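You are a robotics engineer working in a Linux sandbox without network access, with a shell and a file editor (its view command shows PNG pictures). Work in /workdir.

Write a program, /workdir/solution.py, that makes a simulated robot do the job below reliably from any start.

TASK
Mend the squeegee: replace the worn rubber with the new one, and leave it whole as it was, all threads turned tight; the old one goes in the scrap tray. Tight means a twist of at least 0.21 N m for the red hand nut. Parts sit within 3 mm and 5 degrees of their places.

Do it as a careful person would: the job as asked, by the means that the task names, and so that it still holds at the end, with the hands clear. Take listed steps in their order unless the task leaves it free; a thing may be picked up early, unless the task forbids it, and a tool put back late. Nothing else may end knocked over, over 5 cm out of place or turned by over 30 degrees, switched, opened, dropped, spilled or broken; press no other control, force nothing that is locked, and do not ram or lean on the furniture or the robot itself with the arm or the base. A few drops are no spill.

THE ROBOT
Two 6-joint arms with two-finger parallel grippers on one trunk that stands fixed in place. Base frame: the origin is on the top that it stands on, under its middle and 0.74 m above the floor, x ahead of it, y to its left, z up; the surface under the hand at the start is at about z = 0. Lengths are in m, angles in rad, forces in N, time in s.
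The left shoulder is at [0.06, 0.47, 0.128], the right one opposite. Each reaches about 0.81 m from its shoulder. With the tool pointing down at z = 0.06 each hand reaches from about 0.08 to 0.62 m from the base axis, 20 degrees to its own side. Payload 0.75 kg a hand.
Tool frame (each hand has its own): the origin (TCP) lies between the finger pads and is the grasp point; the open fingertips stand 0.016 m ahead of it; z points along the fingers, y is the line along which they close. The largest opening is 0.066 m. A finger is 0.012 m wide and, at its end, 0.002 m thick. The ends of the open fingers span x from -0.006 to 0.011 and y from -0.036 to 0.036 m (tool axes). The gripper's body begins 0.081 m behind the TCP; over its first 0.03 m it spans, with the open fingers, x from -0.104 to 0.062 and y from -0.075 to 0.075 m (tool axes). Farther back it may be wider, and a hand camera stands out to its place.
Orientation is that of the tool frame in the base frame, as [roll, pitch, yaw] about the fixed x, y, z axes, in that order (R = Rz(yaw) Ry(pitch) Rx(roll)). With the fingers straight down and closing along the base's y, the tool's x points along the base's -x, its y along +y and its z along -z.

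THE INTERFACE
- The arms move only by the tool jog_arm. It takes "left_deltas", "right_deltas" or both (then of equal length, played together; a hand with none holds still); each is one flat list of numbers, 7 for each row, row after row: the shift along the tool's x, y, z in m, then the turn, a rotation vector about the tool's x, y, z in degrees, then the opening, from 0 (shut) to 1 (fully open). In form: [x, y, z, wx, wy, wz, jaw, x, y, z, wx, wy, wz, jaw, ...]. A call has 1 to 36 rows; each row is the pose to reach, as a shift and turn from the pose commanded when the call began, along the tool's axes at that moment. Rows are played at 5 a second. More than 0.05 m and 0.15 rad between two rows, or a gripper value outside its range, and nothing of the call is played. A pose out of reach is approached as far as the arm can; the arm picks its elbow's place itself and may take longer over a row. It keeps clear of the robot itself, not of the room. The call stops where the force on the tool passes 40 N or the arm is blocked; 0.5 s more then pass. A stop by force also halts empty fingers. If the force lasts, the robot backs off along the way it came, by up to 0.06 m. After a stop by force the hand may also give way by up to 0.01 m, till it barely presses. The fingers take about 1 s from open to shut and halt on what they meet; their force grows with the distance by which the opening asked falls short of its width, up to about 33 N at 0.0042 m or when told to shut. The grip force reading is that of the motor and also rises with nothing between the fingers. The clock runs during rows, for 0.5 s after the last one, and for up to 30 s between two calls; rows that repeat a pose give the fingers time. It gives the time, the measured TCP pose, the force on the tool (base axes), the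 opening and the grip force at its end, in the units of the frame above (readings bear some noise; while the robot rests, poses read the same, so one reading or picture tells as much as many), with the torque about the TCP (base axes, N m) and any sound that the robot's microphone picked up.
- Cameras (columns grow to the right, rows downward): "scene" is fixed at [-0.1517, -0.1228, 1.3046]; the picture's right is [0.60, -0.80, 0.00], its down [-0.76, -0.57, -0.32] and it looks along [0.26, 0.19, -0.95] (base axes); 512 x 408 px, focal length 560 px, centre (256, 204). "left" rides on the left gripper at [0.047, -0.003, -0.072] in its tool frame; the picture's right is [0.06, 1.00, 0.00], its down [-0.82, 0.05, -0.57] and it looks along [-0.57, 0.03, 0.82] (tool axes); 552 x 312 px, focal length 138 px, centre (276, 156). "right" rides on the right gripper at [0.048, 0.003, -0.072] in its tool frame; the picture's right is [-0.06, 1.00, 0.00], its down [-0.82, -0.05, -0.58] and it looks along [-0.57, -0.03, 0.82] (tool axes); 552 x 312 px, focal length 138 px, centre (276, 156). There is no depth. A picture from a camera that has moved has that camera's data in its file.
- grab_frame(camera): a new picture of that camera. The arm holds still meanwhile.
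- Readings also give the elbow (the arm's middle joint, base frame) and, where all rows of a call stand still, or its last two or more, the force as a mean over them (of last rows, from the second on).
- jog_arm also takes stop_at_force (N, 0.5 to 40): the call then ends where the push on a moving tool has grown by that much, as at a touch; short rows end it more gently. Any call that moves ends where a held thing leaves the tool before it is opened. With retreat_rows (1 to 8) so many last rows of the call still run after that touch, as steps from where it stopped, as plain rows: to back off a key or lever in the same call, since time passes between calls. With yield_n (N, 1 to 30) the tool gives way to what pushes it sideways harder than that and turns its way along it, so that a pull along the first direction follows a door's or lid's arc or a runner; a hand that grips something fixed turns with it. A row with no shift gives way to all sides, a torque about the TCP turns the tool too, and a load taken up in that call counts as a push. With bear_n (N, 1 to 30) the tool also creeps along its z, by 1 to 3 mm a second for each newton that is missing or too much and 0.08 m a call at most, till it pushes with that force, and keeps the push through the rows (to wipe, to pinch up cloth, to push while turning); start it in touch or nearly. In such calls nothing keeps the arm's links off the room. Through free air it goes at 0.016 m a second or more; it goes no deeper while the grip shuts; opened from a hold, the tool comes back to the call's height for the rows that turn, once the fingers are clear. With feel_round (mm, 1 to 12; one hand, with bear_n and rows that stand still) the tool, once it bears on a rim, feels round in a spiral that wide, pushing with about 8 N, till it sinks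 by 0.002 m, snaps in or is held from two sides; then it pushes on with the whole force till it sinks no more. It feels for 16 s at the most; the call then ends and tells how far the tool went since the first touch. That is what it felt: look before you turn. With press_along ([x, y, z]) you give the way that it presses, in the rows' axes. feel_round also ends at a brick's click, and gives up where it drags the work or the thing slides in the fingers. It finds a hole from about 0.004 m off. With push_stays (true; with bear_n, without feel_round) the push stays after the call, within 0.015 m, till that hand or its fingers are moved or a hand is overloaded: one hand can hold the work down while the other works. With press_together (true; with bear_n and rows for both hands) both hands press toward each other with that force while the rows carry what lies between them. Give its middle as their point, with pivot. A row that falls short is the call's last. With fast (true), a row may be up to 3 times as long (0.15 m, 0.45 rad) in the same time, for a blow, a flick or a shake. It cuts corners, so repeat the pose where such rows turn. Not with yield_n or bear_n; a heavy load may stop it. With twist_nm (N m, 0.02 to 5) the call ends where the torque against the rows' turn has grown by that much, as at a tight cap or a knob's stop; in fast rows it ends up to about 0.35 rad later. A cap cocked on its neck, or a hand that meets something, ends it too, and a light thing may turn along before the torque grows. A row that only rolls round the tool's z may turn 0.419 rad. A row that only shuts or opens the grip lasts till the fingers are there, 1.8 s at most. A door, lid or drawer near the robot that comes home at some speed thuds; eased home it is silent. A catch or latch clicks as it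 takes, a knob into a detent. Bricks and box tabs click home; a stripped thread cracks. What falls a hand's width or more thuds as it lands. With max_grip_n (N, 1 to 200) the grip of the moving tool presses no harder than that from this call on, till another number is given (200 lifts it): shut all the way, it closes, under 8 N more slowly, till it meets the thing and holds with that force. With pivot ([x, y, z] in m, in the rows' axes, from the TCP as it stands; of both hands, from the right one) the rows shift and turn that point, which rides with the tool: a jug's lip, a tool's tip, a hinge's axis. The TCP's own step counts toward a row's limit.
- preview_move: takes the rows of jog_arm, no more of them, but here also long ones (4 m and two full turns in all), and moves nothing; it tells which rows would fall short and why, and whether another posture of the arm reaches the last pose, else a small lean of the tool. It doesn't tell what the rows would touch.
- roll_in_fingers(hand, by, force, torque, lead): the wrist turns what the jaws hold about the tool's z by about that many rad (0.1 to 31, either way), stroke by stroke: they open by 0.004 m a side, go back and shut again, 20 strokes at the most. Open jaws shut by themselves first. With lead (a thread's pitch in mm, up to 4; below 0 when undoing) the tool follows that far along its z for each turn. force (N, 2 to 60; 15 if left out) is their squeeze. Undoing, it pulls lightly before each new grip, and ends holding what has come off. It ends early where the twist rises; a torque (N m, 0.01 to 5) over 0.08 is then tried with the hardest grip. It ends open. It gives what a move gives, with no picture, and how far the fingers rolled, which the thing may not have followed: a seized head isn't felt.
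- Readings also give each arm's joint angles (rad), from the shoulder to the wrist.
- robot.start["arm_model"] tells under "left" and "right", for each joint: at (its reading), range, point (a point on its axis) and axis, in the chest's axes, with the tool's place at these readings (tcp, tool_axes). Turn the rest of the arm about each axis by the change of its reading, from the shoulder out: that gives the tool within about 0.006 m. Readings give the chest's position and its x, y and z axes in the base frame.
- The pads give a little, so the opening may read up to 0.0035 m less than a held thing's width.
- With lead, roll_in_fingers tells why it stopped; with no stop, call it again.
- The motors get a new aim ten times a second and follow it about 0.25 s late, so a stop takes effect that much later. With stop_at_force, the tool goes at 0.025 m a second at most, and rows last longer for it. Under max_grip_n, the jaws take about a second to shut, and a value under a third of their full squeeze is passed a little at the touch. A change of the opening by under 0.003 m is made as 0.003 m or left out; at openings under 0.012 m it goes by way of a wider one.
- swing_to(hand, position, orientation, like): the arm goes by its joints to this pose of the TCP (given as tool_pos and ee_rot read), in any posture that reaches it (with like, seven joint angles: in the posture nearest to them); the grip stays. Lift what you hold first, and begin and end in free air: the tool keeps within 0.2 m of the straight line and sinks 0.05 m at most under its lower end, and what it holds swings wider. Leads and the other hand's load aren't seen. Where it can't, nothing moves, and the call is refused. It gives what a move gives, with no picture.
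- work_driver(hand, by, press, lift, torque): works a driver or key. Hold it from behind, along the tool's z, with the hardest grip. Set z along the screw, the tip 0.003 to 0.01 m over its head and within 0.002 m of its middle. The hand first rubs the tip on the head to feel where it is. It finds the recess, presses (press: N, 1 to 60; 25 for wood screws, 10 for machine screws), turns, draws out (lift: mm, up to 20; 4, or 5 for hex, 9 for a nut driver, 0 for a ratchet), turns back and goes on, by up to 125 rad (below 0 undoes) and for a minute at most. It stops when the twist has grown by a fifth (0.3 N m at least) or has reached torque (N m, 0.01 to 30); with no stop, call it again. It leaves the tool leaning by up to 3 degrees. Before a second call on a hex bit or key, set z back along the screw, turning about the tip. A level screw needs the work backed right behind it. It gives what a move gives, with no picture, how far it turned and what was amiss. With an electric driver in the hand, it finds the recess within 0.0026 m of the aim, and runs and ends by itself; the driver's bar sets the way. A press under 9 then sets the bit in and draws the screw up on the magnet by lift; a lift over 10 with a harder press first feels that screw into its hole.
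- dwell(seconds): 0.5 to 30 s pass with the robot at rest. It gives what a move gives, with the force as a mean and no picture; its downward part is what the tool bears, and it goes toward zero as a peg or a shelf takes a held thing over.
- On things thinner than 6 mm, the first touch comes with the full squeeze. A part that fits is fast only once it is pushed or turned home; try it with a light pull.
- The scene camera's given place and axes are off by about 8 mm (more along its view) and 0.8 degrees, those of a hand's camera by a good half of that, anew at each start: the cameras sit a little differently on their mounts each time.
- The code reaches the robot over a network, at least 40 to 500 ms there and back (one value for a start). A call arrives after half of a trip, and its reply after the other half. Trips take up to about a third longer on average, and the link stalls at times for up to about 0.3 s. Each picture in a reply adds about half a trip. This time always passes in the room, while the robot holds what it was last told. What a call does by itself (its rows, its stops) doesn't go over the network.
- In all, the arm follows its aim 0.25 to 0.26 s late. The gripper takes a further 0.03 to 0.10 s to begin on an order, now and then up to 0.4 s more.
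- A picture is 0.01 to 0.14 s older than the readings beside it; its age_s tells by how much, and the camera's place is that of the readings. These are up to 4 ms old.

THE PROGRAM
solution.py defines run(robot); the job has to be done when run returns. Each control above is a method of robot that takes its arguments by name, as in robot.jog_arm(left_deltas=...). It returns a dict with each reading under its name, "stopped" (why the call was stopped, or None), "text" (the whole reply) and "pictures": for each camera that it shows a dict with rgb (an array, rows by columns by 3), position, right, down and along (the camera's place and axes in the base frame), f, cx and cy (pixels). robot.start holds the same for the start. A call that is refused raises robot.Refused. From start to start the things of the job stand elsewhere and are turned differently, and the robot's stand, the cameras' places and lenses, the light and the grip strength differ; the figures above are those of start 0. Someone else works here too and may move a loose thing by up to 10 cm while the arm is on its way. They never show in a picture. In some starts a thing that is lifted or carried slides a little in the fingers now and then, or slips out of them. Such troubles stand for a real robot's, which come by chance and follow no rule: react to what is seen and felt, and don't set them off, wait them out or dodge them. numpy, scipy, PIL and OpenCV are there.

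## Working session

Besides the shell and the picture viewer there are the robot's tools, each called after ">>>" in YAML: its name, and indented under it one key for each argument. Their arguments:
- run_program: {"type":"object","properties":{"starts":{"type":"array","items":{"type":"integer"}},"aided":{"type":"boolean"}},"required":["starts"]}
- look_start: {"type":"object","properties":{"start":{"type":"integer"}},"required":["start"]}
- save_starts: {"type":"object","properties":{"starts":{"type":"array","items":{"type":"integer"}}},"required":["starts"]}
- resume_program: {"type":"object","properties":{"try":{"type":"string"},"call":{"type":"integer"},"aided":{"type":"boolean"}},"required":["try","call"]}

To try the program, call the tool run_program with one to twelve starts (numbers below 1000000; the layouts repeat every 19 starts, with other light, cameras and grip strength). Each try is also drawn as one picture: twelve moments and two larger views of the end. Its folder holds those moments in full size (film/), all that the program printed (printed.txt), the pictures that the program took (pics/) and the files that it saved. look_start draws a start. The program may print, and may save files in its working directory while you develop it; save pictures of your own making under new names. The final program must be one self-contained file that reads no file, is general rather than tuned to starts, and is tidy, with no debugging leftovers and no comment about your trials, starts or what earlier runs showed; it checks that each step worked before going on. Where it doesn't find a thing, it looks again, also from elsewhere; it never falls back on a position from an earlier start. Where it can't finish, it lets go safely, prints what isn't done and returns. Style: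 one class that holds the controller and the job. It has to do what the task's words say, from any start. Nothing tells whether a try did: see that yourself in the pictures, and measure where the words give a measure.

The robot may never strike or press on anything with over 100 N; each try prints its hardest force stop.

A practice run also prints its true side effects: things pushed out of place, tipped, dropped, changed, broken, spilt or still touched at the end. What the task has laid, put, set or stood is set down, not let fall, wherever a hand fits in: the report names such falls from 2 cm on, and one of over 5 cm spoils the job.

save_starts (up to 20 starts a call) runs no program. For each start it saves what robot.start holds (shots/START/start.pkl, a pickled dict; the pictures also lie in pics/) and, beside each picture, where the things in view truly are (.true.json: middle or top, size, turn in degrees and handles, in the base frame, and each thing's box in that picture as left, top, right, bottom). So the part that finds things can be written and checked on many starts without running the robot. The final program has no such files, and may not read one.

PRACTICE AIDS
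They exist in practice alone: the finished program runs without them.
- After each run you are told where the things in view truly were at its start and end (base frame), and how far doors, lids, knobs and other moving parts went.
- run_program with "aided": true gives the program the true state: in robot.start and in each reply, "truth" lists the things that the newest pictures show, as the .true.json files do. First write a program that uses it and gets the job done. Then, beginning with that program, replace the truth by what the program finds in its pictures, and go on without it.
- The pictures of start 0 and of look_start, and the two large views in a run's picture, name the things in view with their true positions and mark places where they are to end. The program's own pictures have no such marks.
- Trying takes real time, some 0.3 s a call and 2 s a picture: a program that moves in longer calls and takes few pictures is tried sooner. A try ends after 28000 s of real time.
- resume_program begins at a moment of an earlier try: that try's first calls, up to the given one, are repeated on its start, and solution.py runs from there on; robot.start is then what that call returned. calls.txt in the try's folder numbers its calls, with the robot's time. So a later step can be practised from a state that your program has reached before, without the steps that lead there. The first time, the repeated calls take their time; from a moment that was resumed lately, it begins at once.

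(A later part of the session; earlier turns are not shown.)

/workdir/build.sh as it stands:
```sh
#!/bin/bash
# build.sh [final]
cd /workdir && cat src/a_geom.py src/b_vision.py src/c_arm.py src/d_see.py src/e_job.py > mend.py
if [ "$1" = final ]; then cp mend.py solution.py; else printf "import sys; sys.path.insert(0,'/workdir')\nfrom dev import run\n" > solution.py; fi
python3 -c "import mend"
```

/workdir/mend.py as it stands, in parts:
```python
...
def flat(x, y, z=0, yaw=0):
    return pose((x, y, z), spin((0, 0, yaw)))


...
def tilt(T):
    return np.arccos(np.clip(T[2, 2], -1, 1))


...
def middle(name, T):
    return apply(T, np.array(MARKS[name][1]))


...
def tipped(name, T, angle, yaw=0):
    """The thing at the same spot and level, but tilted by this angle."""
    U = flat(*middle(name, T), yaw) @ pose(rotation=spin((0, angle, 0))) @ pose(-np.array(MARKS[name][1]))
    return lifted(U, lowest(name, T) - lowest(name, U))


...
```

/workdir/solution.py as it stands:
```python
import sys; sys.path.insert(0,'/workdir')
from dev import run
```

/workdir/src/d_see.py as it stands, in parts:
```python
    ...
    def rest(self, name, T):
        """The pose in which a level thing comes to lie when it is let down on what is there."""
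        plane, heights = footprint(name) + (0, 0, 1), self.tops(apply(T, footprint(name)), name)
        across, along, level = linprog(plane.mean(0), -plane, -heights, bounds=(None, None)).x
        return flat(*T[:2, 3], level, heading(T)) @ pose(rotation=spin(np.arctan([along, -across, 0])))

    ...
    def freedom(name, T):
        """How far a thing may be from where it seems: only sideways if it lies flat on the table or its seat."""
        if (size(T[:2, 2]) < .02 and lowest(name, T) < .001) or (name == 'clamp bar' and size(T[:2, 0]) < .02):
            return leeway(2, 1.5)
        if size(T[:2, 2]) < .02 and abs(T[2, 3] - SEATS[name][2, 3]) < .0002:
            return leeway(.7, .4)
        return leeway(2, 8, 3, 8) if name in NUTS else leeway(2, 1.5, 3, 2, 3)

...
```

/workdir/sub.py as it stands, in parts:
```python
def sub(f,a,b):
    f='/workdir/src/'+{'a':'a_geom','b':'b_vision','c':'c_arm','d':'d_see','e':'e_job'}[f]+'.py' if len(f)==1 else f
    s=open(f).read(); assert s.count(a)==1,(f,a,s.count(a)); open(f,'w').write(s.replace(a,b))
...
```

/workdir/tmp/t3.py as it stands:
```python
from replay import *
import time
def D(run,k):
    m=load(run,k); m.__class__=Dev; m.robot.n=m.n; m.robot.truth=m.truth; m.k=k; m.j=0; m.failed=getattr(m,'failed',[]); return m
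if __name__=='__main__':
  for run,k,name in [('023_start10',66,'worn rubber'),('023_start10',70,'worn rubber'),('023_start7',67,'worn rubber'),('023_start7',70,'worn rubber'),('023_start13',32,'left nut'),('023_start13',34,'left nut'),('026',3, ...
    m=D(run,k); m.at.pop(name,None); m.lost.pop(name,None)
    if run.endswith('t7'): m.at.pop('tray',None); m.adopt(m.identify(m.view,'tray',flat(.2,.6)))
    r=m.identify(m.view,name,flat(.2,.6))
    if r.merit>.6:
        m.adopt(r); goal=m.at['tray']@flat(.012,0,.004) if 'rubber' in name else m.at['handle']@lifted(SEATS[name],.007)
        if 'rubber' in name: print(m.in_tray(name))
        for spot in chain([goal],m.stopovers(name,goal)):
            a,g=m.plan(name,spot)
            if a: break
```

```bash
cd /workdir && sed -n 1,235p src/d_see.py
```

```text
    # Seeing

    def picture(self):
        return self.robot.grab_frame(camera=self.arm.name)['pictures'][self.arm.name]

    def calibrate(self):
        """Finds where the camera sits on the hand from the open fingers, which stay dark in all its pictures."""
        greys = [self.robot.start['pictures'][self.arm.name]['rgb'].mean(2)]
        self.jaws(OPEN)
        for x, y, yaw in ((.3, .3, 0), (.25, .2, -1), (.3, .4, .5), (.3, .25, -.5)):
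            self.travel(downward(x, y * self.arm.side, .25, yaw * self.arm.side))
            picture = self.picture()
            greys.append(picture['rgb'].mean(2))
            if len(greys) > 2 and self.fit_mount(picture, np.max(greys, 0).astype(np.float32)):
                return
        raise RuntimeError(f'the {self.arm.name} camera does not show its fingers')

    def fit_mount(self, picture, grey):
        axes = Rotation.from_matrix(np.transpose([picture[key] for key in ('right', 'down', 'along')])).as_matrix()
        given = inv(self.read_pose()) @ pose(picture['position'], axes)
        marks = [(a + t * (b - a), b - a, -side if k else side) for side in (1, -1)
                 for k, (a, b) in enumerate((FINGER_EDGES + (0, self.reading('width') / 2, 0)) * (1, side, 1))
                 for t in (np.linspace(.3, .7, 3) if k == 1 else np.linspace(.12, .92, 14))]
        points, ways, outward = map(np.array, zip(*marks))

        def pixels(motion=np.zeros(6), shift=0):
            camera = dict(T=nudged(given, motion), f=picture['f'], c=(picture['cx'], picture['cy']))
            return project(camera, points + shift)

        tangent = pixels(shift=ways * 1e-3) - pixels()
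        normal = tangent[:, ::-1] * (1, -1) * (outward / size(tangent))[:, None]
        shifts = np.mgrid[-14:15:2, -10:11:2, -14:15:2].reshape(3, -1).T * MM
        tried, soft = pixels(shift=-shifts[:, None]), cv2.GaussianBlur(grey, (0, 0), 1.5)
        contrast = (sample(soft, tried + 3 * normal) - sample(soft, tried - 3 * normal)).sum(1)
        motion = np.r_[shifts[contrast.argmax()], 0, 0, 0]
        for reach in (7, 4, 3):
            offsets = np.arange(-reach, reach + .01, .25)
            line = sample(grey, pixels(motion)[:, None] + offsets[:, None] * normal[:, None])
            rise = line[:, 8:] - line[:, :-8]
            weight = np.clip(rise - rise.max(1)[:, None] / 2, 0, None) + 1e-9
            edge, clear = pixels(motion) + normal * (weight @ offsets[4:-4] / weight.sum(1))[:, None], rise.max(1) > 30
            motion = least_squares(lambda m: np.r_[((pixels(m) - edge) * normal).sum(1) * clear / .3, m / .006],
                                   motion, loss='soft_l1', x_scale=1e-3).x
        self.arm.mount = nudged(given, motion)
        self.arm.blind = cv2.dilate((grey < .55 * np.percentile(grey, 80)).astype(np.float32), np.ones((5, 5)))
        return np.mean(clear & (abs(((pixels(motion) - edge) * normal).sum(1)) < .5)) > .8

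    def snap(self):
        """A new view. The farther the hand has come, the less of its last wobble is left."""
        picture, arm = self.picture(), self.arm
        keep = np.exp(-.1 - size(gap(self.read_pose(), arm.eye) * LEVER) / .08)
        arm.eye, wobble = self.read_pose(), arm.first + np.arange(9, 15)
        self.error[wobble] *= keep
        self.doubt[wobble] *= keep
        self.doubt[:, wobble] *= keep
        self.doubt[wobble, wobble] += (1 - keep ** 2) * WOBBLE ** 2
        return dict(T=self.tool() @ arm.mount, f=picture['f'], c=np.array([picture['cx'], picture['cy']]),
                    rgb=picture['rgb'].astype(np.float32), blind=arm.blind)

    def place(self, name):
        return self.tool() @ self.at[name] if name == self.held else self.at[name]

    def solids(self, name, T):
        """A thing's model at this pose; rubber gives in the grip."""
        if name == 'clamp bar' and abs(T[2, 0]) > .7:
            return bar_on_edge(np.sign(T[2, 0]))
        if name == self.gripped and 'rubber' in name and self.girth > .04:
            return rubber(MARKS[name][0], self.reading('width') / MM + .5)
        return SHAPES[name]

    def scan(self, view, pixels, skipped=None):
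        """Depth and stuff of the known things that lie on the table, at these pixels."""
        return cast(view, pixels, [dict(T=T, solids=SHAPES[name]) for name, T in self.at.items()
                                   if name not in (self.held, skipped)])

    def tops(self, points, skipped=None):
        """How high the known things reach at these places."""
        above = dict(T=downward(0, 0, 100), f=100, c=np.zeros(2))
        return np.maximum(0, 100 - self.scan(above, project(above, points), skipped)[0])

    def rest(self, name, T):
        """The pose in which a level thing comes to lie when it is let down on what is there."""
        plane, heights = footprint(name) + (0, 0, 1), self.tops(apply(T, footprint(name)), name)
        across, along, level = linprog(plane.mean(0), -plane, -heights, bounds=(None, None)).x
        return flat(*T[:2, 3], level, heading(T)) @ pose(rotation=spin(np.arctan([along, -across, 0])))

    def match(self, view, loose, guesses=(), only=None):
        """Fits the known and the guessed things, or only one, to a view.

        For each, 'share' is how much of its outline shows, and 'sure' the lesser of that along it and across it.
        """
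        tool, H = self.tool(), self.error_map(self.arm, self.joints())
        places = {name: self.place(name) for name in self.at} | dict(guesses)
        loose = {'cradle': leeway(0), self.held: SLIDE / 8} | loose
        bodies = [dict(T=T, solids=self.solids(name, T), held=name == self.held, traced=only in (None, name),
                       axes=tool[:3, :3] if name == self.held else spin((0, 0, heading(T))),
                       leeway=loose.get(name, leeway(.8, .4))) for name, T in places.items()]
        hand = dict(T=tool, solids=fingers(self.reading('width')), held=True, traced=False, axes=np.eye(3),
                    leeway=leeway(0))
        found = fit(dict(view, T=tool @ self.arm.mount), bodies + [hand], H @ self.doubt @ H.T, tool[:3, 3])
        result = SimpleNamespace(found=found, H=H, places=places, loose=loose,
                                 share=dict.fromkeys(places, 0), sure=dict.fromkeys(places, 0))
        for k, name in enumerate(places if found else ()):
            good, lengthwise = (found[key][found['who'] == k] for key in ('good', 'lengthwise'))
            places[name] = found['bodies'][k]['T']
            result.share[name] = good.sum() / (len(good) + 4)
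            result.sure[name] = min(good[part].sum() / (part.sum() + 2) for part in (lengthwise, ~lengthwise))
        return result

    def adopt(self, result):
        """Learns the hand's error and the things' places from a match."""
        if max(result.share.values()) < .4:
            return
        before = result.H @ self.doubt @ result.H.T
        gain = self.doubt @ result.H.T @ np.linalg.inv(before)
        self.error = self.error + gain @ result.found['error']
        self.doubt = self.doubt + gain @ (result.found['covariance'] - before) @ gain.T
        for name, T in result.places.items():
            if result.share[name] > (.4 if name in result.loose else .7):
                self.at[name] = inv(self.tool()) @ T if name == self.held else T

    def look(self, loose=()):
        result = self.match(self.snap(), dict(loose))
        self.adopt(result)
        return result

    def lookout(self, point, height, yaw=None):
        """Brings the camera over a point, or as near to it as is easy; if asked, with its wide way along a thing."""
        out = point[:2] - self.arm.foot
        point = self.arm.foot + out * np.clip(size(out) + min(.02, (height - CRUISE) / 3), .2, .5) / size(out)
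        point[0] = np.clip(point[0], .14, FAR + height / 3)
        goal = self.facing(point, height)
        if yaw is not None:
            goal = downward(*point, height, heading(goal) + (yaw - heading(goal) + np.pi / 2) % np.pi - np.pi / 2)
        self.travel(goal)

    def find_squeegee(self):
        """Finds the squeegee with the working hand, and learns from it how that hand errs."""
        seats = {'cradle': np.eye(4), 'handle': np.eye(4), **SEATS}
        del seats['new rubber']
        for x, y in ((.25, .05), (.3, .2), (.18, -.1), (.35, 0), (.2, .3)):
            self.lookout(np.array([x, y * self.arm.side]), .24)
            view, state, tries = self.snap(), (self.error, self.doubt, self.anchor), []
            for seen in [T for guess in search(view, MARKS['handle'], 0) for T in reversals('handle', guess)]:
                cradle = self.at.get('cradle', seen)
                if 'cradle' not in self.at:
                    self.anchor, self.doubt = seen[:3, 3], self.doubt + np.diag(np.r_[np.zeros(30), .03, .03, .1] ** 2)
                H = self.error_map(self.arm, self.joints())
                H[:3] += np.cross(H[3:].T, seen[:3, 3] - self.tool()[:3, 3]).T
                self.observe(H[[0, 1, 5]], gap(cradle, seen)[[0, 1, 5]], np.diag([.004, .004, 3 * DEG]) ** 2)
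                result = self.match(view, {}, {name: cradle @ T for name, T in seats.items()})
                if abs(gap(cradle, seen)[5]) < 20 * DEG:
                    merit = np.mean([result.share[name] for name in ('cradle', 'worn rubber', *NUTS)])
                    tries.append((merit, result, (self.error, self.doubt, self.anchor)))
                self.error, self.doubt, self.anchor = state
            merit, result, state = max(tries, key=lambda t: t[0], default=(0, None, None))
            if merit > .45:
                self.error, self.doubt, self.anchor = state
                self.at = result.places | self.at
                self.adopt(result)
                break
        else:
            raise RuntimeError('the squeegee is nowhere to be seen')
        near = apply(self.at['cradle'], np.array([.02, .03 * self.arm.side, 0]))
        self.lookout(near, .17)
        self.look()
        over = lifted(self.tool(), -.04)
        for roll in (-1, 1):
            self.travel(over @ flat(0, 0, 0, roll))
            result = self.look()
        if result.share['cradle'] < .5:
            raise RuntimeError('the squeegee does not look as expected')

    @staticmethod
    def freedom(name, T):
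        """How far a thing may be from where it seems: only sideways if it lies flat on the table or its seat."""
        if (size(T[:2, 2]) < .02 and lowest(name, T) < .001) or (name == 'clamp bar' and size(T[:2, 0]) < .02):
            return leeway(2, 1.5)
        if size(T[:2, 2]) < .02 and abs(T[2, 3] - SEATS[name][2, 3]) < .0002:
            return leeway(.7, .4)
        return leeway(2, 8, 3, 8) if name in NUTS else leeway(2, 1.5, 3, 2, 3)

    def guesses(self, view, name):
        """Poses for a thing: on the studs, and where its colour shows, on the table or on top of known things."""
        rows, columns = view['blind'].shape
        stuff = self.scan(view, np.mgrid[1:columns:2, 1:rows:2].T.reshape(-1, 2))[1].reshape(rows // 2, -1)
        known = cv2.resize((stuff == STUFFS.index(MARKS[name][0])).astype(np.float32), (columns, rows))
        view = dict(view, blind=np.maximum(view['blind'], cv2.dilate(known, np.ones((3, 3)))))
        if name == 'tray':
            yield from search(view, MARKS[name], 0)
            return
        seat = self.at['handle'] @ SEATS[name]
        if size(gap(seat, view['T'])[:2]) < .2:
            yield from (seat @ pose((0, 0, lift), spin((0, -lean * DEG, 0))) for lift, lean in HANGS[name in NUTS])
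        for level in (0, .015, .03, .045):
            for seen in search(view, MARKS[name], level):
                lying = self.rest(name, seen)
                lift = middle(name, lying)[2] - MARKS[name][1][2]
                for T in [seen] * (level == 0) + [lying] * int(lift > .002 and abs(lift - level) < .012):
                    if name in NUTS:
                        attitudes = ATTITUDES if size(gap(T, view['T'])[:3]) < .21 else ATTITUDES[:2]
                        yield from (tipped(name, T, angle * DEG, yaw * DEG) for angle, yaw in attitudes)
                    elif name == 'clamp bar':
                        yield min(reversals(name, T), key=lambda U: abs(gap(U, self.at['handle'])[5]))
                    else:
                        yield from reversals(name, T)
        if name == 'clamp bar':
            yield from self.edge_guesses(view)

    def edge_guesses(self, view):
        """Poses for the bar standing on a narrow side, having toppled away from the studs."""
        handle, spine = self.at['handle'], np.outer(np.linspace(-.1, .1, 21), (0, 1, 0))
        for level in (0, .02, .029):
            for seen in search(view, MARKS['bar on edge'], level):
                T = min(seen, seen @ flat(0, 0, 0, np.pi), key=lambda U: abs(gap(U, handle)[5]))
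                floor, away = np.median(self.tops(apply(T, spine), 'clamp bar')), np.sign(gap(T, handle)[:3] @ T[:3, 0])
                if abs(floor - level) < .01:
                    yield lifted(T, floor - level) @ pose((-away * .006, 0, .015), spin((0, away * np.pi / 2, 0)))

    def weigh(self, view, name, T, scale=1, alone=True):
        """Matches a thing from this pose on. The merit is the share of its outline that shows, less what is odd."""
        freedom = self.freedom(name, T)
        result = self.match(view, {name: scale * freedom}, {name: T}, name if alone else None)
        result.T = result.places[name]
        top = apply(result.T, footprint(name)[::7] + (0, 0, BOUNDS[name][1, 2] / 2))
        buried, sunk = np.mean(self.tops(top, name) > top[:, 2] + .003), -lowest(name, result.T)
        printed = name in NUTS and result.T[0, 3] > FAR + .03      # the leaflet shows nuts too
        odd = (.06 + .2 * printed) * (freedom[2] > 0) + 2 * max(0, buried - .2) + 50 * max(0, sunk - .004)
        result.merit = (result.share[name] + result.sure[name]) / 2 - odd
        return result

    def identify(self, view, name, T):
        """The best match for a thing in a view, at this pose or wherever its colour shows."""
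        poses = reversals(name, T) if 'rubber' in name else [T]
```

```bash
cd /workdir && cat src/e_job.py; cat tmp/t4.py; diff tmp/src_v5/d_see.py src/d_see.py
```

```text
    # Planning

    def room(self, points, name):
        """How far these points keep, seen from above, from the robot's posts and from all things but the named one."""
        gaps = [size(points[:, :2] - centre).min() - radius for centre, radius in POSTS]
        for other, T in [*self.at.items(), *self.booked.items()]:
            if other not in (name, self.held):
                local = apply(inv(T), points)[:, :2]
                gaps.append(size(local - np.clip(local, *BOUNDS[other][:, :2])).min())
        return min(gaps)

    def free_spot(self, name, arms):
        """The handiest place on the bare table that these arms reach."""
        here, (low, high) = self.place(name), BOUNDS[name]
        base = np.mgrid[low[0]:high[0]:3j, low[1]:high[1]:11j, 0:1].reshape(3, -1).T
        yaws, spots = [0] if name in NUTS else np.radians([0, 25, -25, 50, -50, 75, -75]), []
        for x, y in product(np.arange(.06, FAR, .02), np.arange(-.44, .45, .02)):
            for yaw in yaws if all(.2 < size((x, y) - arm.foot) < .54 for arm in arms) else ():
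                points = apply(flat(x, y, 0, yaw), base)
                room = self.room(points, name)
                if room > .008 and points[:, 0].max() < FAR:
                    lack = np.maximum(0, [.085 - room, .055 - room, .028 - room, .16 - np.hypot(x, y)])
                    spots.append((size((x, y) - here[:2, 3]) + .1 * abs(yaw) + lack @ (2, 3, 20, 3), x, y, 0, yaw))
        if not spots:
            raise RuntimeError(f'the table has no room for the {name}')
        return flat(*min(spots)[1:])

    def stopovers(self, name, crews):
        """Poses on the table at which a thing may be let go, each in reach of one of these sets of arms."""
        spots = []
        for arms in crews:
            with suppress(RuntimeError):
                spots.append(self.free_spot(name, arms))
        for angle, spot in product((0, 20, 90, 180) if name in NUTS else (0, 55, -55), spots):
            yield tipped(name, spot, angle * DEG, heading(spot))

    def strain(self, arm, T, name, width):
        """How awkward a tool pose at a thing is for an arm, with the fingers this wide; infinite if impossible."""
        body = skin(width)[:, 2] < -.08
        points = apply(T, skin(width)) - np.outer(body, (0, 0, .008))
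        wrist = T[:2, 3] - .2 * T[:2, 2]
        if tilt(T) < 122 * DEG or points[:, 2].min() < -.001 or (wrist[0] < .04 and wrist[1] * arm.side < .08):
            return np.inf
        room = min(np.min([size(points[:, :2] - centre) - radius + .018 * body for centre, radius in POSTS]),
                   (FAR + .078 + .6 * points[body, 2] - points[body, 0]).min())
        tops = self.tops((points + AROUND[:, None]).reshape(-1, 3), name).reshape(len(AROUND), -1)
        clear = (points[:, 2] - tops).min(1)
        if room < 0 or clear[0] < -.002:
            return np.inf
        try:
            angles = self.posture(arm, T)
            self.posture(arm, lifted(T, max(0, CRUISE - T[2, 3])))
        except RuntimeError:
            return np.inf
        cramped = 300 * max(0, .0015 - clear[0]) + .8 * (clear[1:6].min() < -.003) + .3 * (clear[6:].min() < -.003)
        elbow, bend, roll = angles[2], angles[4], abs(angles[5])
        awkward = np.maximum(0, [roll, roll - 2.8, roll * (elbow - 2.5), 1 - elbow, .5 - bend]) @ (.1, 20, 10, 4, 4)
        return awkward + cramped + 40 * max(0, .048 - room) + 2 * size(T[:2, 2])

    @staticmethod
    def nut_grasps(T):
        """Tool poses at which the fingers would hold a nut by its rim, each with what speaks against it."""
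        base = flat(*middle(NUTS[0], T), np.arctan2(T[1, 2], T[0, 2]) if size(T[:2, 2]) > .1 else heading(T))
        for yaw, lean, depth in product(range(0, 360, 45), (0, 12, -12, 24, -24, 35, -35, 44, -44, -52), (5.3, 3, 1)):
            tool = base @ downward(0, 0, 0, yaw * DEG, lean * DEG) @ pose((TIP[0] * (lean == 0), 0, depth * MM) - TIP)
            if abs(tool[:3, 1] @ T[:3, 2]) < .2:
                yield abs(lean) / 30 + (5.3 - depth) / 5, tool

    @staticmethod
    def strip_grasps(name, T):
        """The same for the bar or a rubber: by its edges or, if it leans steeply, by its faces."""
        (low, high), x = BOUNDS[name], MARKS[name][1][0]
        holds = [(0, pose((x, 0, .002))), (1, pose((x, 0, .005)))]
        if tilt(T) > 42 * DEG:
            holds = [(1, pose((edge - side * .014, 0, high[2] / 2), spin((0, side * np.pi / 2, 0))))
                     for side, edge in ((-1, low[0]), (1, high[0]))]
        for (cost, hold), yaw, lean, along in product(holds, (90, -90), (0, 12, -12, 24, -24, -36), range(-75, 76, 25)):
            tool = T @ hold @ downward(0, along * MM, abs(lean) / 9 * MM, yaw * DEG, lean * DEG) @ pose(-TIP)
            yield cost + abs(lean) / 15 + abs(along) / 20, tool

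    def grasps(self, name):
        """The ways to grasp a thing, the best first; those that went wrong just now count for less."""
        options = self.nut_grasps(self.at[name]) if name in NUTS else self.strip_grasps(name, self.at[name])
        return sorted(((cost + 1.5 * sum(size(gap(tool, bad) * LEVER) < .012 for bad in self.failed), tool)
                       for cost, tool in options), key=lambda option: option[0])

    def plan(self, name, goal):
        """The arm and the grasp (the tool's pose in the thing's frame) that serve best at both ends, if any does."""
        best, ends, upright = (np.inf, None, None), alike(name, goal), .9 if lowest(name, goal) > .019 else .55
        for (cost, tool), arm in product(self.grasps(name), self.arms):
            if cost > best[0] - .3:
                break
            grasp = inv(self.at[name]) @ tool
            tools, width = [T @ grasp for T in ends if (T @ grasp)[2, 2] < -upright], girth(name, grasp) + PLAY
            cost += self.strain(arm, tool, name, width) if tools else np.inf
            if cost < best[0]:
                slant = min(abs(T[2, 1]) for T in tools) + .05
                cost += min(self.strain(arm, T, name, width) for T in tools if abs(T[2, 1]) < slant)
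                best = min(best, (cost, arm, grasp), key=lambda option: option[0])
        return best[1:]

    # Handling

    def height(self, name):
        """How far a part is above its place on the handle."""
        return (inv(self.at['handle'] @ SEATS[name]) @ self.place(name))[2, 3]

    def on_studs(self, name):
        if name not in self.at:
            return False
        T, seat = self.place(name), self.at['handle'] @ SEATS[name]
        miss = gap(T, seat)
        square = tilt(T) < 12 * DEG if name in NUTS else size(miss[3:]) < 5 * DEG
        return square and size(miss[:2]) < .004 and -.003 < miss[2] < .012

    def in_tray(self, name):
        corners = apply(inv(self.at['tray']) @ self.at[name], CORNERS[name])
        return (abs(corners) < BOUNDS['tray'][1] + (.002, .002, .006)).all()

    def hooked(self, name):
        """Whether a hole of a part is at a stud."""
        apart = apply(self.place(name), HOLES * (name not in NUTS))[:, None] - apply(self.at['handle'], HOLES)
        return size(apart[..., :2]).min() < .008

    def close_on(self, name):
        self.jaws(0, max_grip_n=200)
        if not self.grips():
            self.jaws(self.girth + PLAY)
            raise RuntimeError(f'the fingers missed the {name}')
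        self.gripped = name

    def take(self, name):
        """Lifts what the fingers grip; off the studs level and in short steps, watching that the handle stays."""
        start, T = self.tool(), self.at[name]
        self.at[name], self.held, seen = inv(start) @ T, name, 0
        if name not in NUTS and self.hooked(name) and tilt(T) > 3 * DEG and self.girth > .02:
            upper_hole = max(apply(T, HOLES), key=lambda hole: hole[2])
            start = nudged(start, np.r_[0, 0, 0, np.cross(T[:3, 2], (0, 0, 1))], upper_hole)
        bottom = lowest(name, start @ self.at[name])
        over = size(gap(T, self.at['handle'])[:2]) < .1 and bottom > .015
        for height in np.arange(.009, STUD_TOP + .017 - bottom, .01) if over else ():
            self.step(lifted(start, height - .005))
            self.step(lifted(start, height))
            result = self.match(self.snap(), {'handle': leeway(1, .5, 3, 2)})
            seen = max(seen, result.share['handle'])
            if result.places['handle'][2, 3] > .003 or result.share['handle'] < seen - .45:
                self.sink(start)
                self.release()
                raise RuntimeError(f'the {name} sticks on the studs')
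        self.rise()

    def release(self):
        """Lets go. From a thing held by its faces the fingers draw straight back, so that it can fall over."""
        name, T = self.held, self.place(self.held)
        self.at[name], self.held = T, None
        self.jaws(self.girth + (PLAY if abs(self.tool()[2, 1]) < .1 else .008))
        if self.girth < .02:
            self.step(self.tool() @ pose((0, 0, -.02)))

    def pick(self, name, arm, grasp):
        """Takes a thing up. Tells False where it is no longer there."""
        self.use(arm)
        self.failed.append(self.at[name] @ grasp)
        self.travel(self.at[name] @ grasp)
        self.jaws(OPEN)
        if not self.still_there(name):
            return False
        self.girth = girth(name, grasp)
        self.jaws(self.girth + PLAY)
        self.settle(lifted(self.at[name] @ grasp, .022), .0015)
        if not self.still_there(name):
            return False
        short = self.sink(self.at[name] @ grasp, stride=.005)
        if short > .004:
            raise RuntimeError(f'the fingers met something beside the {name}')
        self.look()
        if short < .001:
            self.settle(self.at[name] @ grasp, .0012)
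        self.close_on(name)
        self.still_there(name)
        self.take(name)
        self.failed.clear()
        return True

    def still_there(self, name):
        seated = self.on_studs(name)
        freedom = leeway(2, 1) if seated else self.freedom(name, self.at[name]) * (1, 1, 1, .5, .5, 1)
        result = self.look({name: freedom})
        return result.share[name] > .4 if seated else result.sure[name] > .45

    def plan_shove(self, name):
        """The arm and its first and last pose to push a thing the freest way, on rather than back; strips endways."""
        T, (low, high), options = self.at[name], BOUNDS[name], []
        ways = product(reversals(name, T), (.025, .055, .09))
        if name in NUTS:
            ways = [(flat(*middle(name, T)[:2], lowest(name, T) + .003, yaw * DEG), .055) for yaw in range(0, 360, 30)]
        for way, length in ways:
            ends = apply(way, np.array([(MARKS[name][1][0], low[1] + y, .002) for y in (-.018, length)]))
            swept = np.mgrid[low[0]:high[0]:6j, high[1]:high[1] + length + .012:21j, .003:1]
            ahead = apply(way, swept.reshape(3, -1).T)
            blocked = np.mean(self.tops(ahead, name) > ahead[:, 2]) ** .3 + (ahead[:, 0].max() > FAR + .02)
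            blocked += any(size(ahead[:, :2] - centre).min() < radius for centre, radius in POSTS)
            cost = 10 * blocked + 3 * (way[:2, 1] @ self.pushed < -.03) - 20 * length
            for arm, yaw, lean in product(self.arms, np.radians([0, 90, 180, 270]), np.radians([0, 35, -35])):
                tools = [downward(x, y, max(z, 0) + .002 + .006 * abs(lean), heading(way) + yaw, lean) @ pose(-TIP)
                         for x, y, z in ends]
                options.append((cost + sum(self.strain(arm, tool, name, 0) for tool in tools), arm, *tools))
        cost, *best = min(options, key=lambda option: option[0])
        if cost == np.inf or self.hooked(name):
            raise RuntimeError(f'the {name} is out of reach')
        return best

    def shove(self, name):
        """Pushes a thing out from where the fingers have no room to hold it."""
        self.failed.clear()
        arm, start, end = self.plan_shove(name)
        self.use(arm)
        self.travel(start)
        self.jaws(0)
        self.look()
        self.settle(lifted(start, .02), .002)
        self.lost[name], self.pushed = self.at.pop(name), gap(end, start)[:2]
        count = int(size(self.pushed) / .006)
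        for k in range(count) if self.sink(start, stride=.005) < .004 else ():
            goal = nudged(start, gap(end, start) * (k + 1) / count)
            self.step(goal, free=False)
            if size(gap(goal, self.tool())[:3]) > .007:
                self.step(nudged(self.tool(), 1.3 * gap(start, end) / count))
                break
        self.rise()

    def fetch(self, name, goal):
        """Takes a thing up so that it can go to the goal; by way of the table if it must change hands or turn."""
        for _ in range(8):
            if not self.on_studs(name):
                self.find(name)
            for spot in chain([goal], self.stopovers(name, [[self.nearest_arm(goal[:3, 3])], self.arms])):
                arm, grasp = self.plan(name, spot)
                if arm:
                    break
            if not arm or (len(self.failed) > 1 and not self.hooked(name)):
                self.shove(name)
            elif not self.pick(name, arm, grasp):
                self.lost[name] = self.at.pop(name)
            elif spot is goal:
                return
            else:
                self.lay(spot)
        raise RuntimeError(f'the {name} cannot be got hold of')

    def check_grasp(self):
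        """Sees how the held thing sits in the fingers now."""
        name, view, results = self.held, self.snap(), []
        for scale, enough in ((.2, 1), (1, .8), (1, .7), (2, .6), (3, 0)):
            results.append(self.match(view, {name: SLIDE * scale}))
            best = max(results, key=lambda result: result.sure[name] + result.share[name])
            if best.sure[name] > enough:
                break
        if best.sure[name] + best.share[name] < 1:
            raise RuntimeError(f'the {name} cannot be made out in the fingers')
        self.adopt(best)
        return best

    def handiest(self, poses):
        """Of these poses for the held thing, the one that suits the arm best."""
        grasp, width = inv(self.at[self.held]), self.girth + PLAY
        return min(poses, key=lambda T: self.strain(self.arm, T @ grasp, self.held, width) + 5 * abs((T @ grasp)[2, 1]))

    def put(self, base, seat, rim=0.0):
        """Sets the held thing down at a seat on the base, past studs or walls whose rim is this far above that seat."""
        name = self.held
        seat = inv(self.at[base]) @ self.handiest(alike(name, self.at[base] @ seat))

        def goal():
            return self.at[base] @ seat @ inv(self.at[name])

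        for k in range(7):
            self.travel(goal()) if k == 0 else self.step(lifted(goal(), rim + .012))
            if self.check_grasp().share[base] < .5 and base == 'tray':
                raise RuntimeError('the tray is not where it was')
            aside = flat(np.cos(2.4 * k) * MM, np.sin(2.4 * k) * MM, 0) if k > 1 else np.eye(4)
            self.settle(lifted(goal(), rim + .007), .0015)
            self.check_grasp()
            self.settle(lifted(aside @ goal(), rim + .004), .0008 if base == 'handle' else .002)
            if rim > .008 and (self.sink(lifted(aside @ goal(), rim - .004)) > .002
                               or self.sink(lifted(goal(), .003), stride=.004) > .002):
                continue
            if self.sink(aside @ goal(), depth=.003 * (base == 'handle')) < (.002 if base == 'handle' else .004):
                break
            if base == 'cradle':
                raise RuntimeError(f'something lies under the {name}')
        else:
            raise RuntimeError(f'the {name} does not go into its place')
        self.release()
        T, seat = self.at[name], self.at[base] @ seat
        self.at[name] = flat(*T[:2, 3], seat[2, 3], heading(T)) if tilt(seat) < 25 * DEG else T

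    def lay(self, spot):
        self.put('cradle', inv(self.at['cradle']) @ spot)
        self.rise()

    # The nuts

    def clasp(self, nut, wrist):
        """Winds the wrist to this angle with the fingers open, and grips a nut on its stud squarely."""
        if size(gap(self.tool(), self.at[nut])[:2]) > .01 or self.tool()[2, 3] > CRUISE - .01:
            self.use(self.nearest_arm(self.at[nut][:3, 3]))
            self.travel(self.facing(self.at[nut][:3, 3], CRUISE))
        self.girth = girth(nut, np.eye(4))
        self.jaws(self.girth + PLAY)
        self.roll(wrist)
        self.see_nut(nut)
        goal = downward(*self.at[nut][:3, 3] + (0, 0, .018), heading(self.tool()))
        if self.tool()[2, 3] > goal[2, 3] + .008:
            self.settle(lifted(goal, .015), .0015)
            self.sink(goal, stride=.005)
            self.see_nut(nut)
            goal[:3, 3] = self.at[nut][:3, 3] + (0, 0, .018)
        self.settle(goal)
        self.close_on(nut)

    def see_nut(self, nut):
        if self.look({nut: leeway(1, z=1.5)}).share[nut] < .4 or not self.on_studs(nut):
            self.lost[nut] = self.at.pop(nut)
            raise RuntimeError(f'the {nut} is not on its stud')
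        return self.height(nut)

    def unscrew(self, nut):
        """Turns a nut till it is through its thread and lifts it off."""
        to_go = THREAD - self.height(nut) + PITCH / 3
        for _ in range(14):
            self.clasp(nut, -WRIST)
            to_go += PITCH * self.roll(WRIST, PITCH) / (2 * np.pi)
            if self.see_nut(nut) > THREAD - (.0015 if to_go < 0 else .00025):
                return self.take(nut)
        raise RuntimeError(f'the {nut} does not come off')

    def screw(self, nut):
        """Runs a nut down its stud and tightens it."""
        drags = [.15]
        for _ in range(16):
            self.clasp(nut, WRIST)
            height = self.height(nut)
            if height > THREAD - .002:
                self.sink(self.tool(), depth=.003, stride=.0015)
            pace = .4 if height > 2 * PITCH else .1
            for wrist in (-WRIST,) if pace > .1 else (0, -WRIST):
                self.roll(wrist, PITCH, pace, twist_nm=.15)
                if self.now['stopped'] or self.reading('moment')[2] > np.median(drags) + .2:
                    twist = self.tighten(np.median(drags))
                    if twist > 1.2 * TIGHT:
                        self.jaws(self.girth + PLAY)
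                        if self.see_nut(nut) < .0015:
                            return
                        self.unscrew(nut)
                        raise RuntimeError(f'the {nut} jammed above the bar')
                else:
                    drags.append(self.reading('moment')[2])
        raise RuntimeError(f'the {nut} does not get tight')

    def tighten(self, drag):
        """Turns on in small steps while the twist grows. Gives the twist reached, beyond the wrist's own drag."""
        twists = [0]
        while twists[-1] < 1.7 * TIGHT and len(twists) < 16 and self.joints()[5] > -WRIST - .05:
            self.roll(self.joints()[5] - .05)
            twists.append(self.reading('moment')[2] - drag)
        return max(twists)

    # The job

    def survey(self):
        """Tunes each hand on the squeegee, and then puts the frame where both of them have it."""
        self.at = {}
        for arm in self.arms:
            self.use(arm)
            self.calibrate()
            self.find_squeegee()
        back = nudged(np.eye(4), -np.r_[self.error[30:32], 0, 0, 0, self.error[32]], self.anchor)
        self.at = {name: back @ T for name, T in self.at.items()}
        self.error[30:] = 0

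    def make_room(self):
        for name in ('new rubber', 'tray'):
            self.find(name)
        self.booked['clamp bar'] = self.free_spot('clamp bar', [self.nearest_arm(self.at['handle'][:3, 3])])

    def take_off(self, name):
        """Takes a nut or the bar off the studs and sets it aside."""
        self.booked.pop(name, None)
        if not self.on_studs(name):
            self.find(name)
            if lowest(name, self.at[name]) < .002 and self.room(apply(self.at[name], CORNERS[name]), name) > .03:
                return
        spot = self.free_spot(name, [self.nearest_arm(self.at[name][:3, 3])])
        if name in NUTS and self.on_studs(name):
            self.unscrew(name)
        else:
            self.fetch(name, spot)
        self.lay(spot)

    def scrap(self, name):
        """Lays a thing in the tray, and sees that it is in there."""
        seat = flat(-MARKS[name][1][0], 0, TRAY_FLOOR)
        self.find('tray')
        if not self.on_studs(name):
            self.find(name)
            if self.in_tray(name) and (self.failed or not self.plan(name, self.at['tray'] @ seat)[0]):
                return
        self.fetch(name, self.at['tray'] @ seat)
        self.put('tray', seat, BOUNDS['tray'][1, 2] - TRAY_FLOOR)
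        self.find('tray')
        self.find(name)
        if not self.in_tray(name):
            raise RuntimeError(f'the {name} is not in the tray')

    def put_on(self, name):
        """Puts a part on the studs; a nut is then screwed tight."""
        if name in self.lost:
            self.find(name)
        if not self.on_studs(name) or (name not in NUTS and self.height(name) > .002):
            seat = lifted(SEATS[name], THREAD - .0003) if name in NUTS else SEATS[name]
            self.fetch(name, self.at['handle'] @ seat)
            self.put('handle', seat, STUD_TOP - seat[2, 3])
        if name in NUTS:
            self.screw(name)
        self.rise()
        result = self.look({name: leeway(1.5, 1, 1.5, 1)})
        if result.share[name] < .4 or not self.on_studs(name) or self.height(name) > .002:
            self.lost[name] = self.at.pop(name)
            raise RuntimeError(f'the {name} does not sit in its place')

    def let_go(self):
        """Gets the hand free and clear, setting down what it holds."""
        if self.held:
            name = self.held
            spots = [T for way in self.stopovers(name, [[self.arm]]) for T in alike(name, way)]
            goal = self.handiest(spots) @ inv(self.at[name])
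            self.travel(goal)
            self.sink(goal, depth=.01, stride=.003)
            self.release()
            self.lost[name] = self.at.pop(name)
        elif self.arm.jaw == 0:
            self.jaws(min(OPEN, self.reading('width') + .012))
        self.rise()

    def persist(self, step, *names):
        """Does a step, and begins it anew when it goes wrong. Tells whether it got done."""
        for _ in range(10):
            try:
                self.let_go()
                step(*names)
                return True
            except Exception as trouble:
                print(f'{step.__name__.replace("_", " ")} {" ".join(names)}: {trouble}')
        return False

    def withdraw(self):
        self.park()

    def mend(self):
        steps = [(self.survey,), (self.make_room,), *[(self.take_off, name) for name in (*NUTS, 'clamp bar')],
                 (self.scrap, 'worn rubber'), *[(self.put_on, name) for name in ('new rubber', 'clamp bar', *NUTS)]]
        while steps and self.persist(*steps[0]):
            steps.pop(0)
        self.persist(self.withdraw)
        undone = [' '.join([step.__name__.replace('_', ' '), *names]) for step, *names in steps]
        print('Not done: ' + ', '.join(undone) + '.' if undone else 'The squeegee is mended.')


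def run(robot):
    Mender(robot).mend()
import sys; sys.path.insert(0,'/workdir'); sys.path.insert(0,'/workdir/tmp')
from t3 import *
for a in sys.argv[1:]:
    run,k,name=a.split(':'); name=[x for x in SHAPES if x.startswith(name)][0]
    m=D(run,int(k)); T=m.lost.get(name,m.at.get(name,flat(.2,.6))); m.at.pop(name,None); print(a,end=' ')
    r=m.identify(m.view,name,T)
228c228,229
<         odd = .06 * (freedom[2] > 0) + 2 * max(0, buried - .2) + 50 * max(0, sunk - .004)
---
>         printed = name in NUTS and result.T[0, 3] > FAR + .03      # the leaflet shows nuts too
>         odd = (.06 + .2 * printed) * (freedom[2] > 0) + 2 * max(0, buried - .2) + 50 * max(0, sunk - .004)
236c237,239
<             poses.append(tipped(name, T, np.pi - tilt(T), np.arctan2(-T[1, 2], -T[0, 2])))
---
>             lying = self.rest(name, flat(*middle(name, T)[:2]))
>             poses += [tipped(name, T, np.pi - tilt(T), np.arctan2(-T[1, 2], -T[0, 2])),
>                       lying, tipped(name, lying, np.pi)]
```

```bash
cd /workdir && cat sub.py && python3 - <<'E'
from sub import sub
sub('d', """            lying = self.rest(name, flat(*middle(name, T)[:2]))
            poses += [tipped(name, T, np.pi - tilt(T), np.arctan2(-T[1, 2], -T[0, 2])),
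                      lying, tipped(name, lying, np.pi)]
""", """            poses.append(tipped(name, T, np.pi - tilt(T), np.arctan2(-T[1, 2], -T[0, 2])))
            if self.freedom(name, T)[2]:
                lying = self.rest(name, flat(*middle(name, T)[:2]))
                poses += [lying, tipped(name, lying, np.pi)]
""")
E
./build.sh && ls runs | tail -15 && python3 tmp/t4.py 053_start521:154:left 050_start521:131:left
```

```text
def sub(f,a,b):
    f='/workdir/src/'+{'a':'a_geom','b':'b_vision','c':'c_arm','d':'d_see','e':'e_job'}[f]+'.py' if len(f)==1 else f
    s=open(f).read(); assert s.count(a)==1,(f,a,s.count(a)); open(f,'w').write(s.replace(a,b))
def between(f,a,b,new):
    f='/workdir/src/'+{'a':'a_geom','b':'b_vision','c':'c_arm','d':'d_see','e':'e_job'}[f]+'.py' if len(f)==1 else f
    s=open(f).read(); assert s.count(a)==1,(f,a,s.count(a)); i=s.index(a); j=s.index(b,i+1) if b else len(s); open(f,'w').write(s[:i]+new+s[j:])
050_start521
050_start522
050_start523
050_start524
050_start525
050_start526
050_start527
050_start528
050_start529
050_start530
050_start531
051_start521
052_start521
053_start521
054_start526
053_start521:154:left   #685 v154 l identify left nut merit 0.90 (0.90/0.89) fits 5 1s [160.2  53.    8. ] yaw -0 tilt 0 | true [162.  53.   8.] yaw -28 tilt 0
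050_start521:131:left   #576 v131 l identify left nut merit 0.85 (0.87/0.84) fits 3 1s [ 44.1 115.6   8. ] yaw 0 tilt 180 | true [ 46. 115.   8.] yaw 241 tilt 180
```

```bash
cd /workdir && rm -rf tmp/src_v6 && cp -r src tmp/src_v6 && ./build.sh final && awk 'length>120' solution.py && head -c 600 solution.py && python3 -m pyflakes solution.py 2>/dev/null; grep -n "print\|open(\|truth" solution.py; cat sum.sh
```

```text
"""Replaces the worn rubber of a squeegee with the new one.

The hand cameras match simple solid models to the edges in their pictures. Each match places the things
and also teaches a Kalman filter how far the hand truly lies from where its motors read it.
"""
from contextlib import suppress
from functools import cache
from itertools import chain, product
from types import SimpleNamespace

import cv2
import numpy as np
from scipy.linalg import block_diag
from scipy.ndimage import uniform_filter1d
from scipy.optimize import least_squares, linprog
from scipy.spatial import ConvexHull
from scipy.215:def footprint(name):
822:        plane, heights = footprint(name) + (0, 0, 1), self.tops(apply(T, footprint(name)), name)
964:        top = apply(result.T, footprint(name)[::7] + (0, 0, BOUNDS[name][1, 2] / 2))
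966:        printed = name in NUTS and result.T[0, 3] > FAR + .03      # the leaflet shows nuts too
967:        odd = (.06 + .2 * printed) * (freedom[2] > 0) + 2 * max(0, buried - .2) + 50 * max(0, sunk - .004)
1481:                print(f'{step.__name__.replace("_", " ")} {" ".join(names)}: {trouble}')
1494:        print('Not done: ' + ', '.join(undone) + '.' if undone else 'The squeegee is mended.')
#!/bin/bash
for d in /workdir/runs/$1_*; do echo "== $(basename $d) $(grep -c . $d/calls.txt)"; grep -h "TROUBLE\|STOP\|SHOVE\|Traceback\|Not done" $d/dev.txt | grep -v "torque grew\|STOP INJ\|held thing left" | cut -c1-130; done
```

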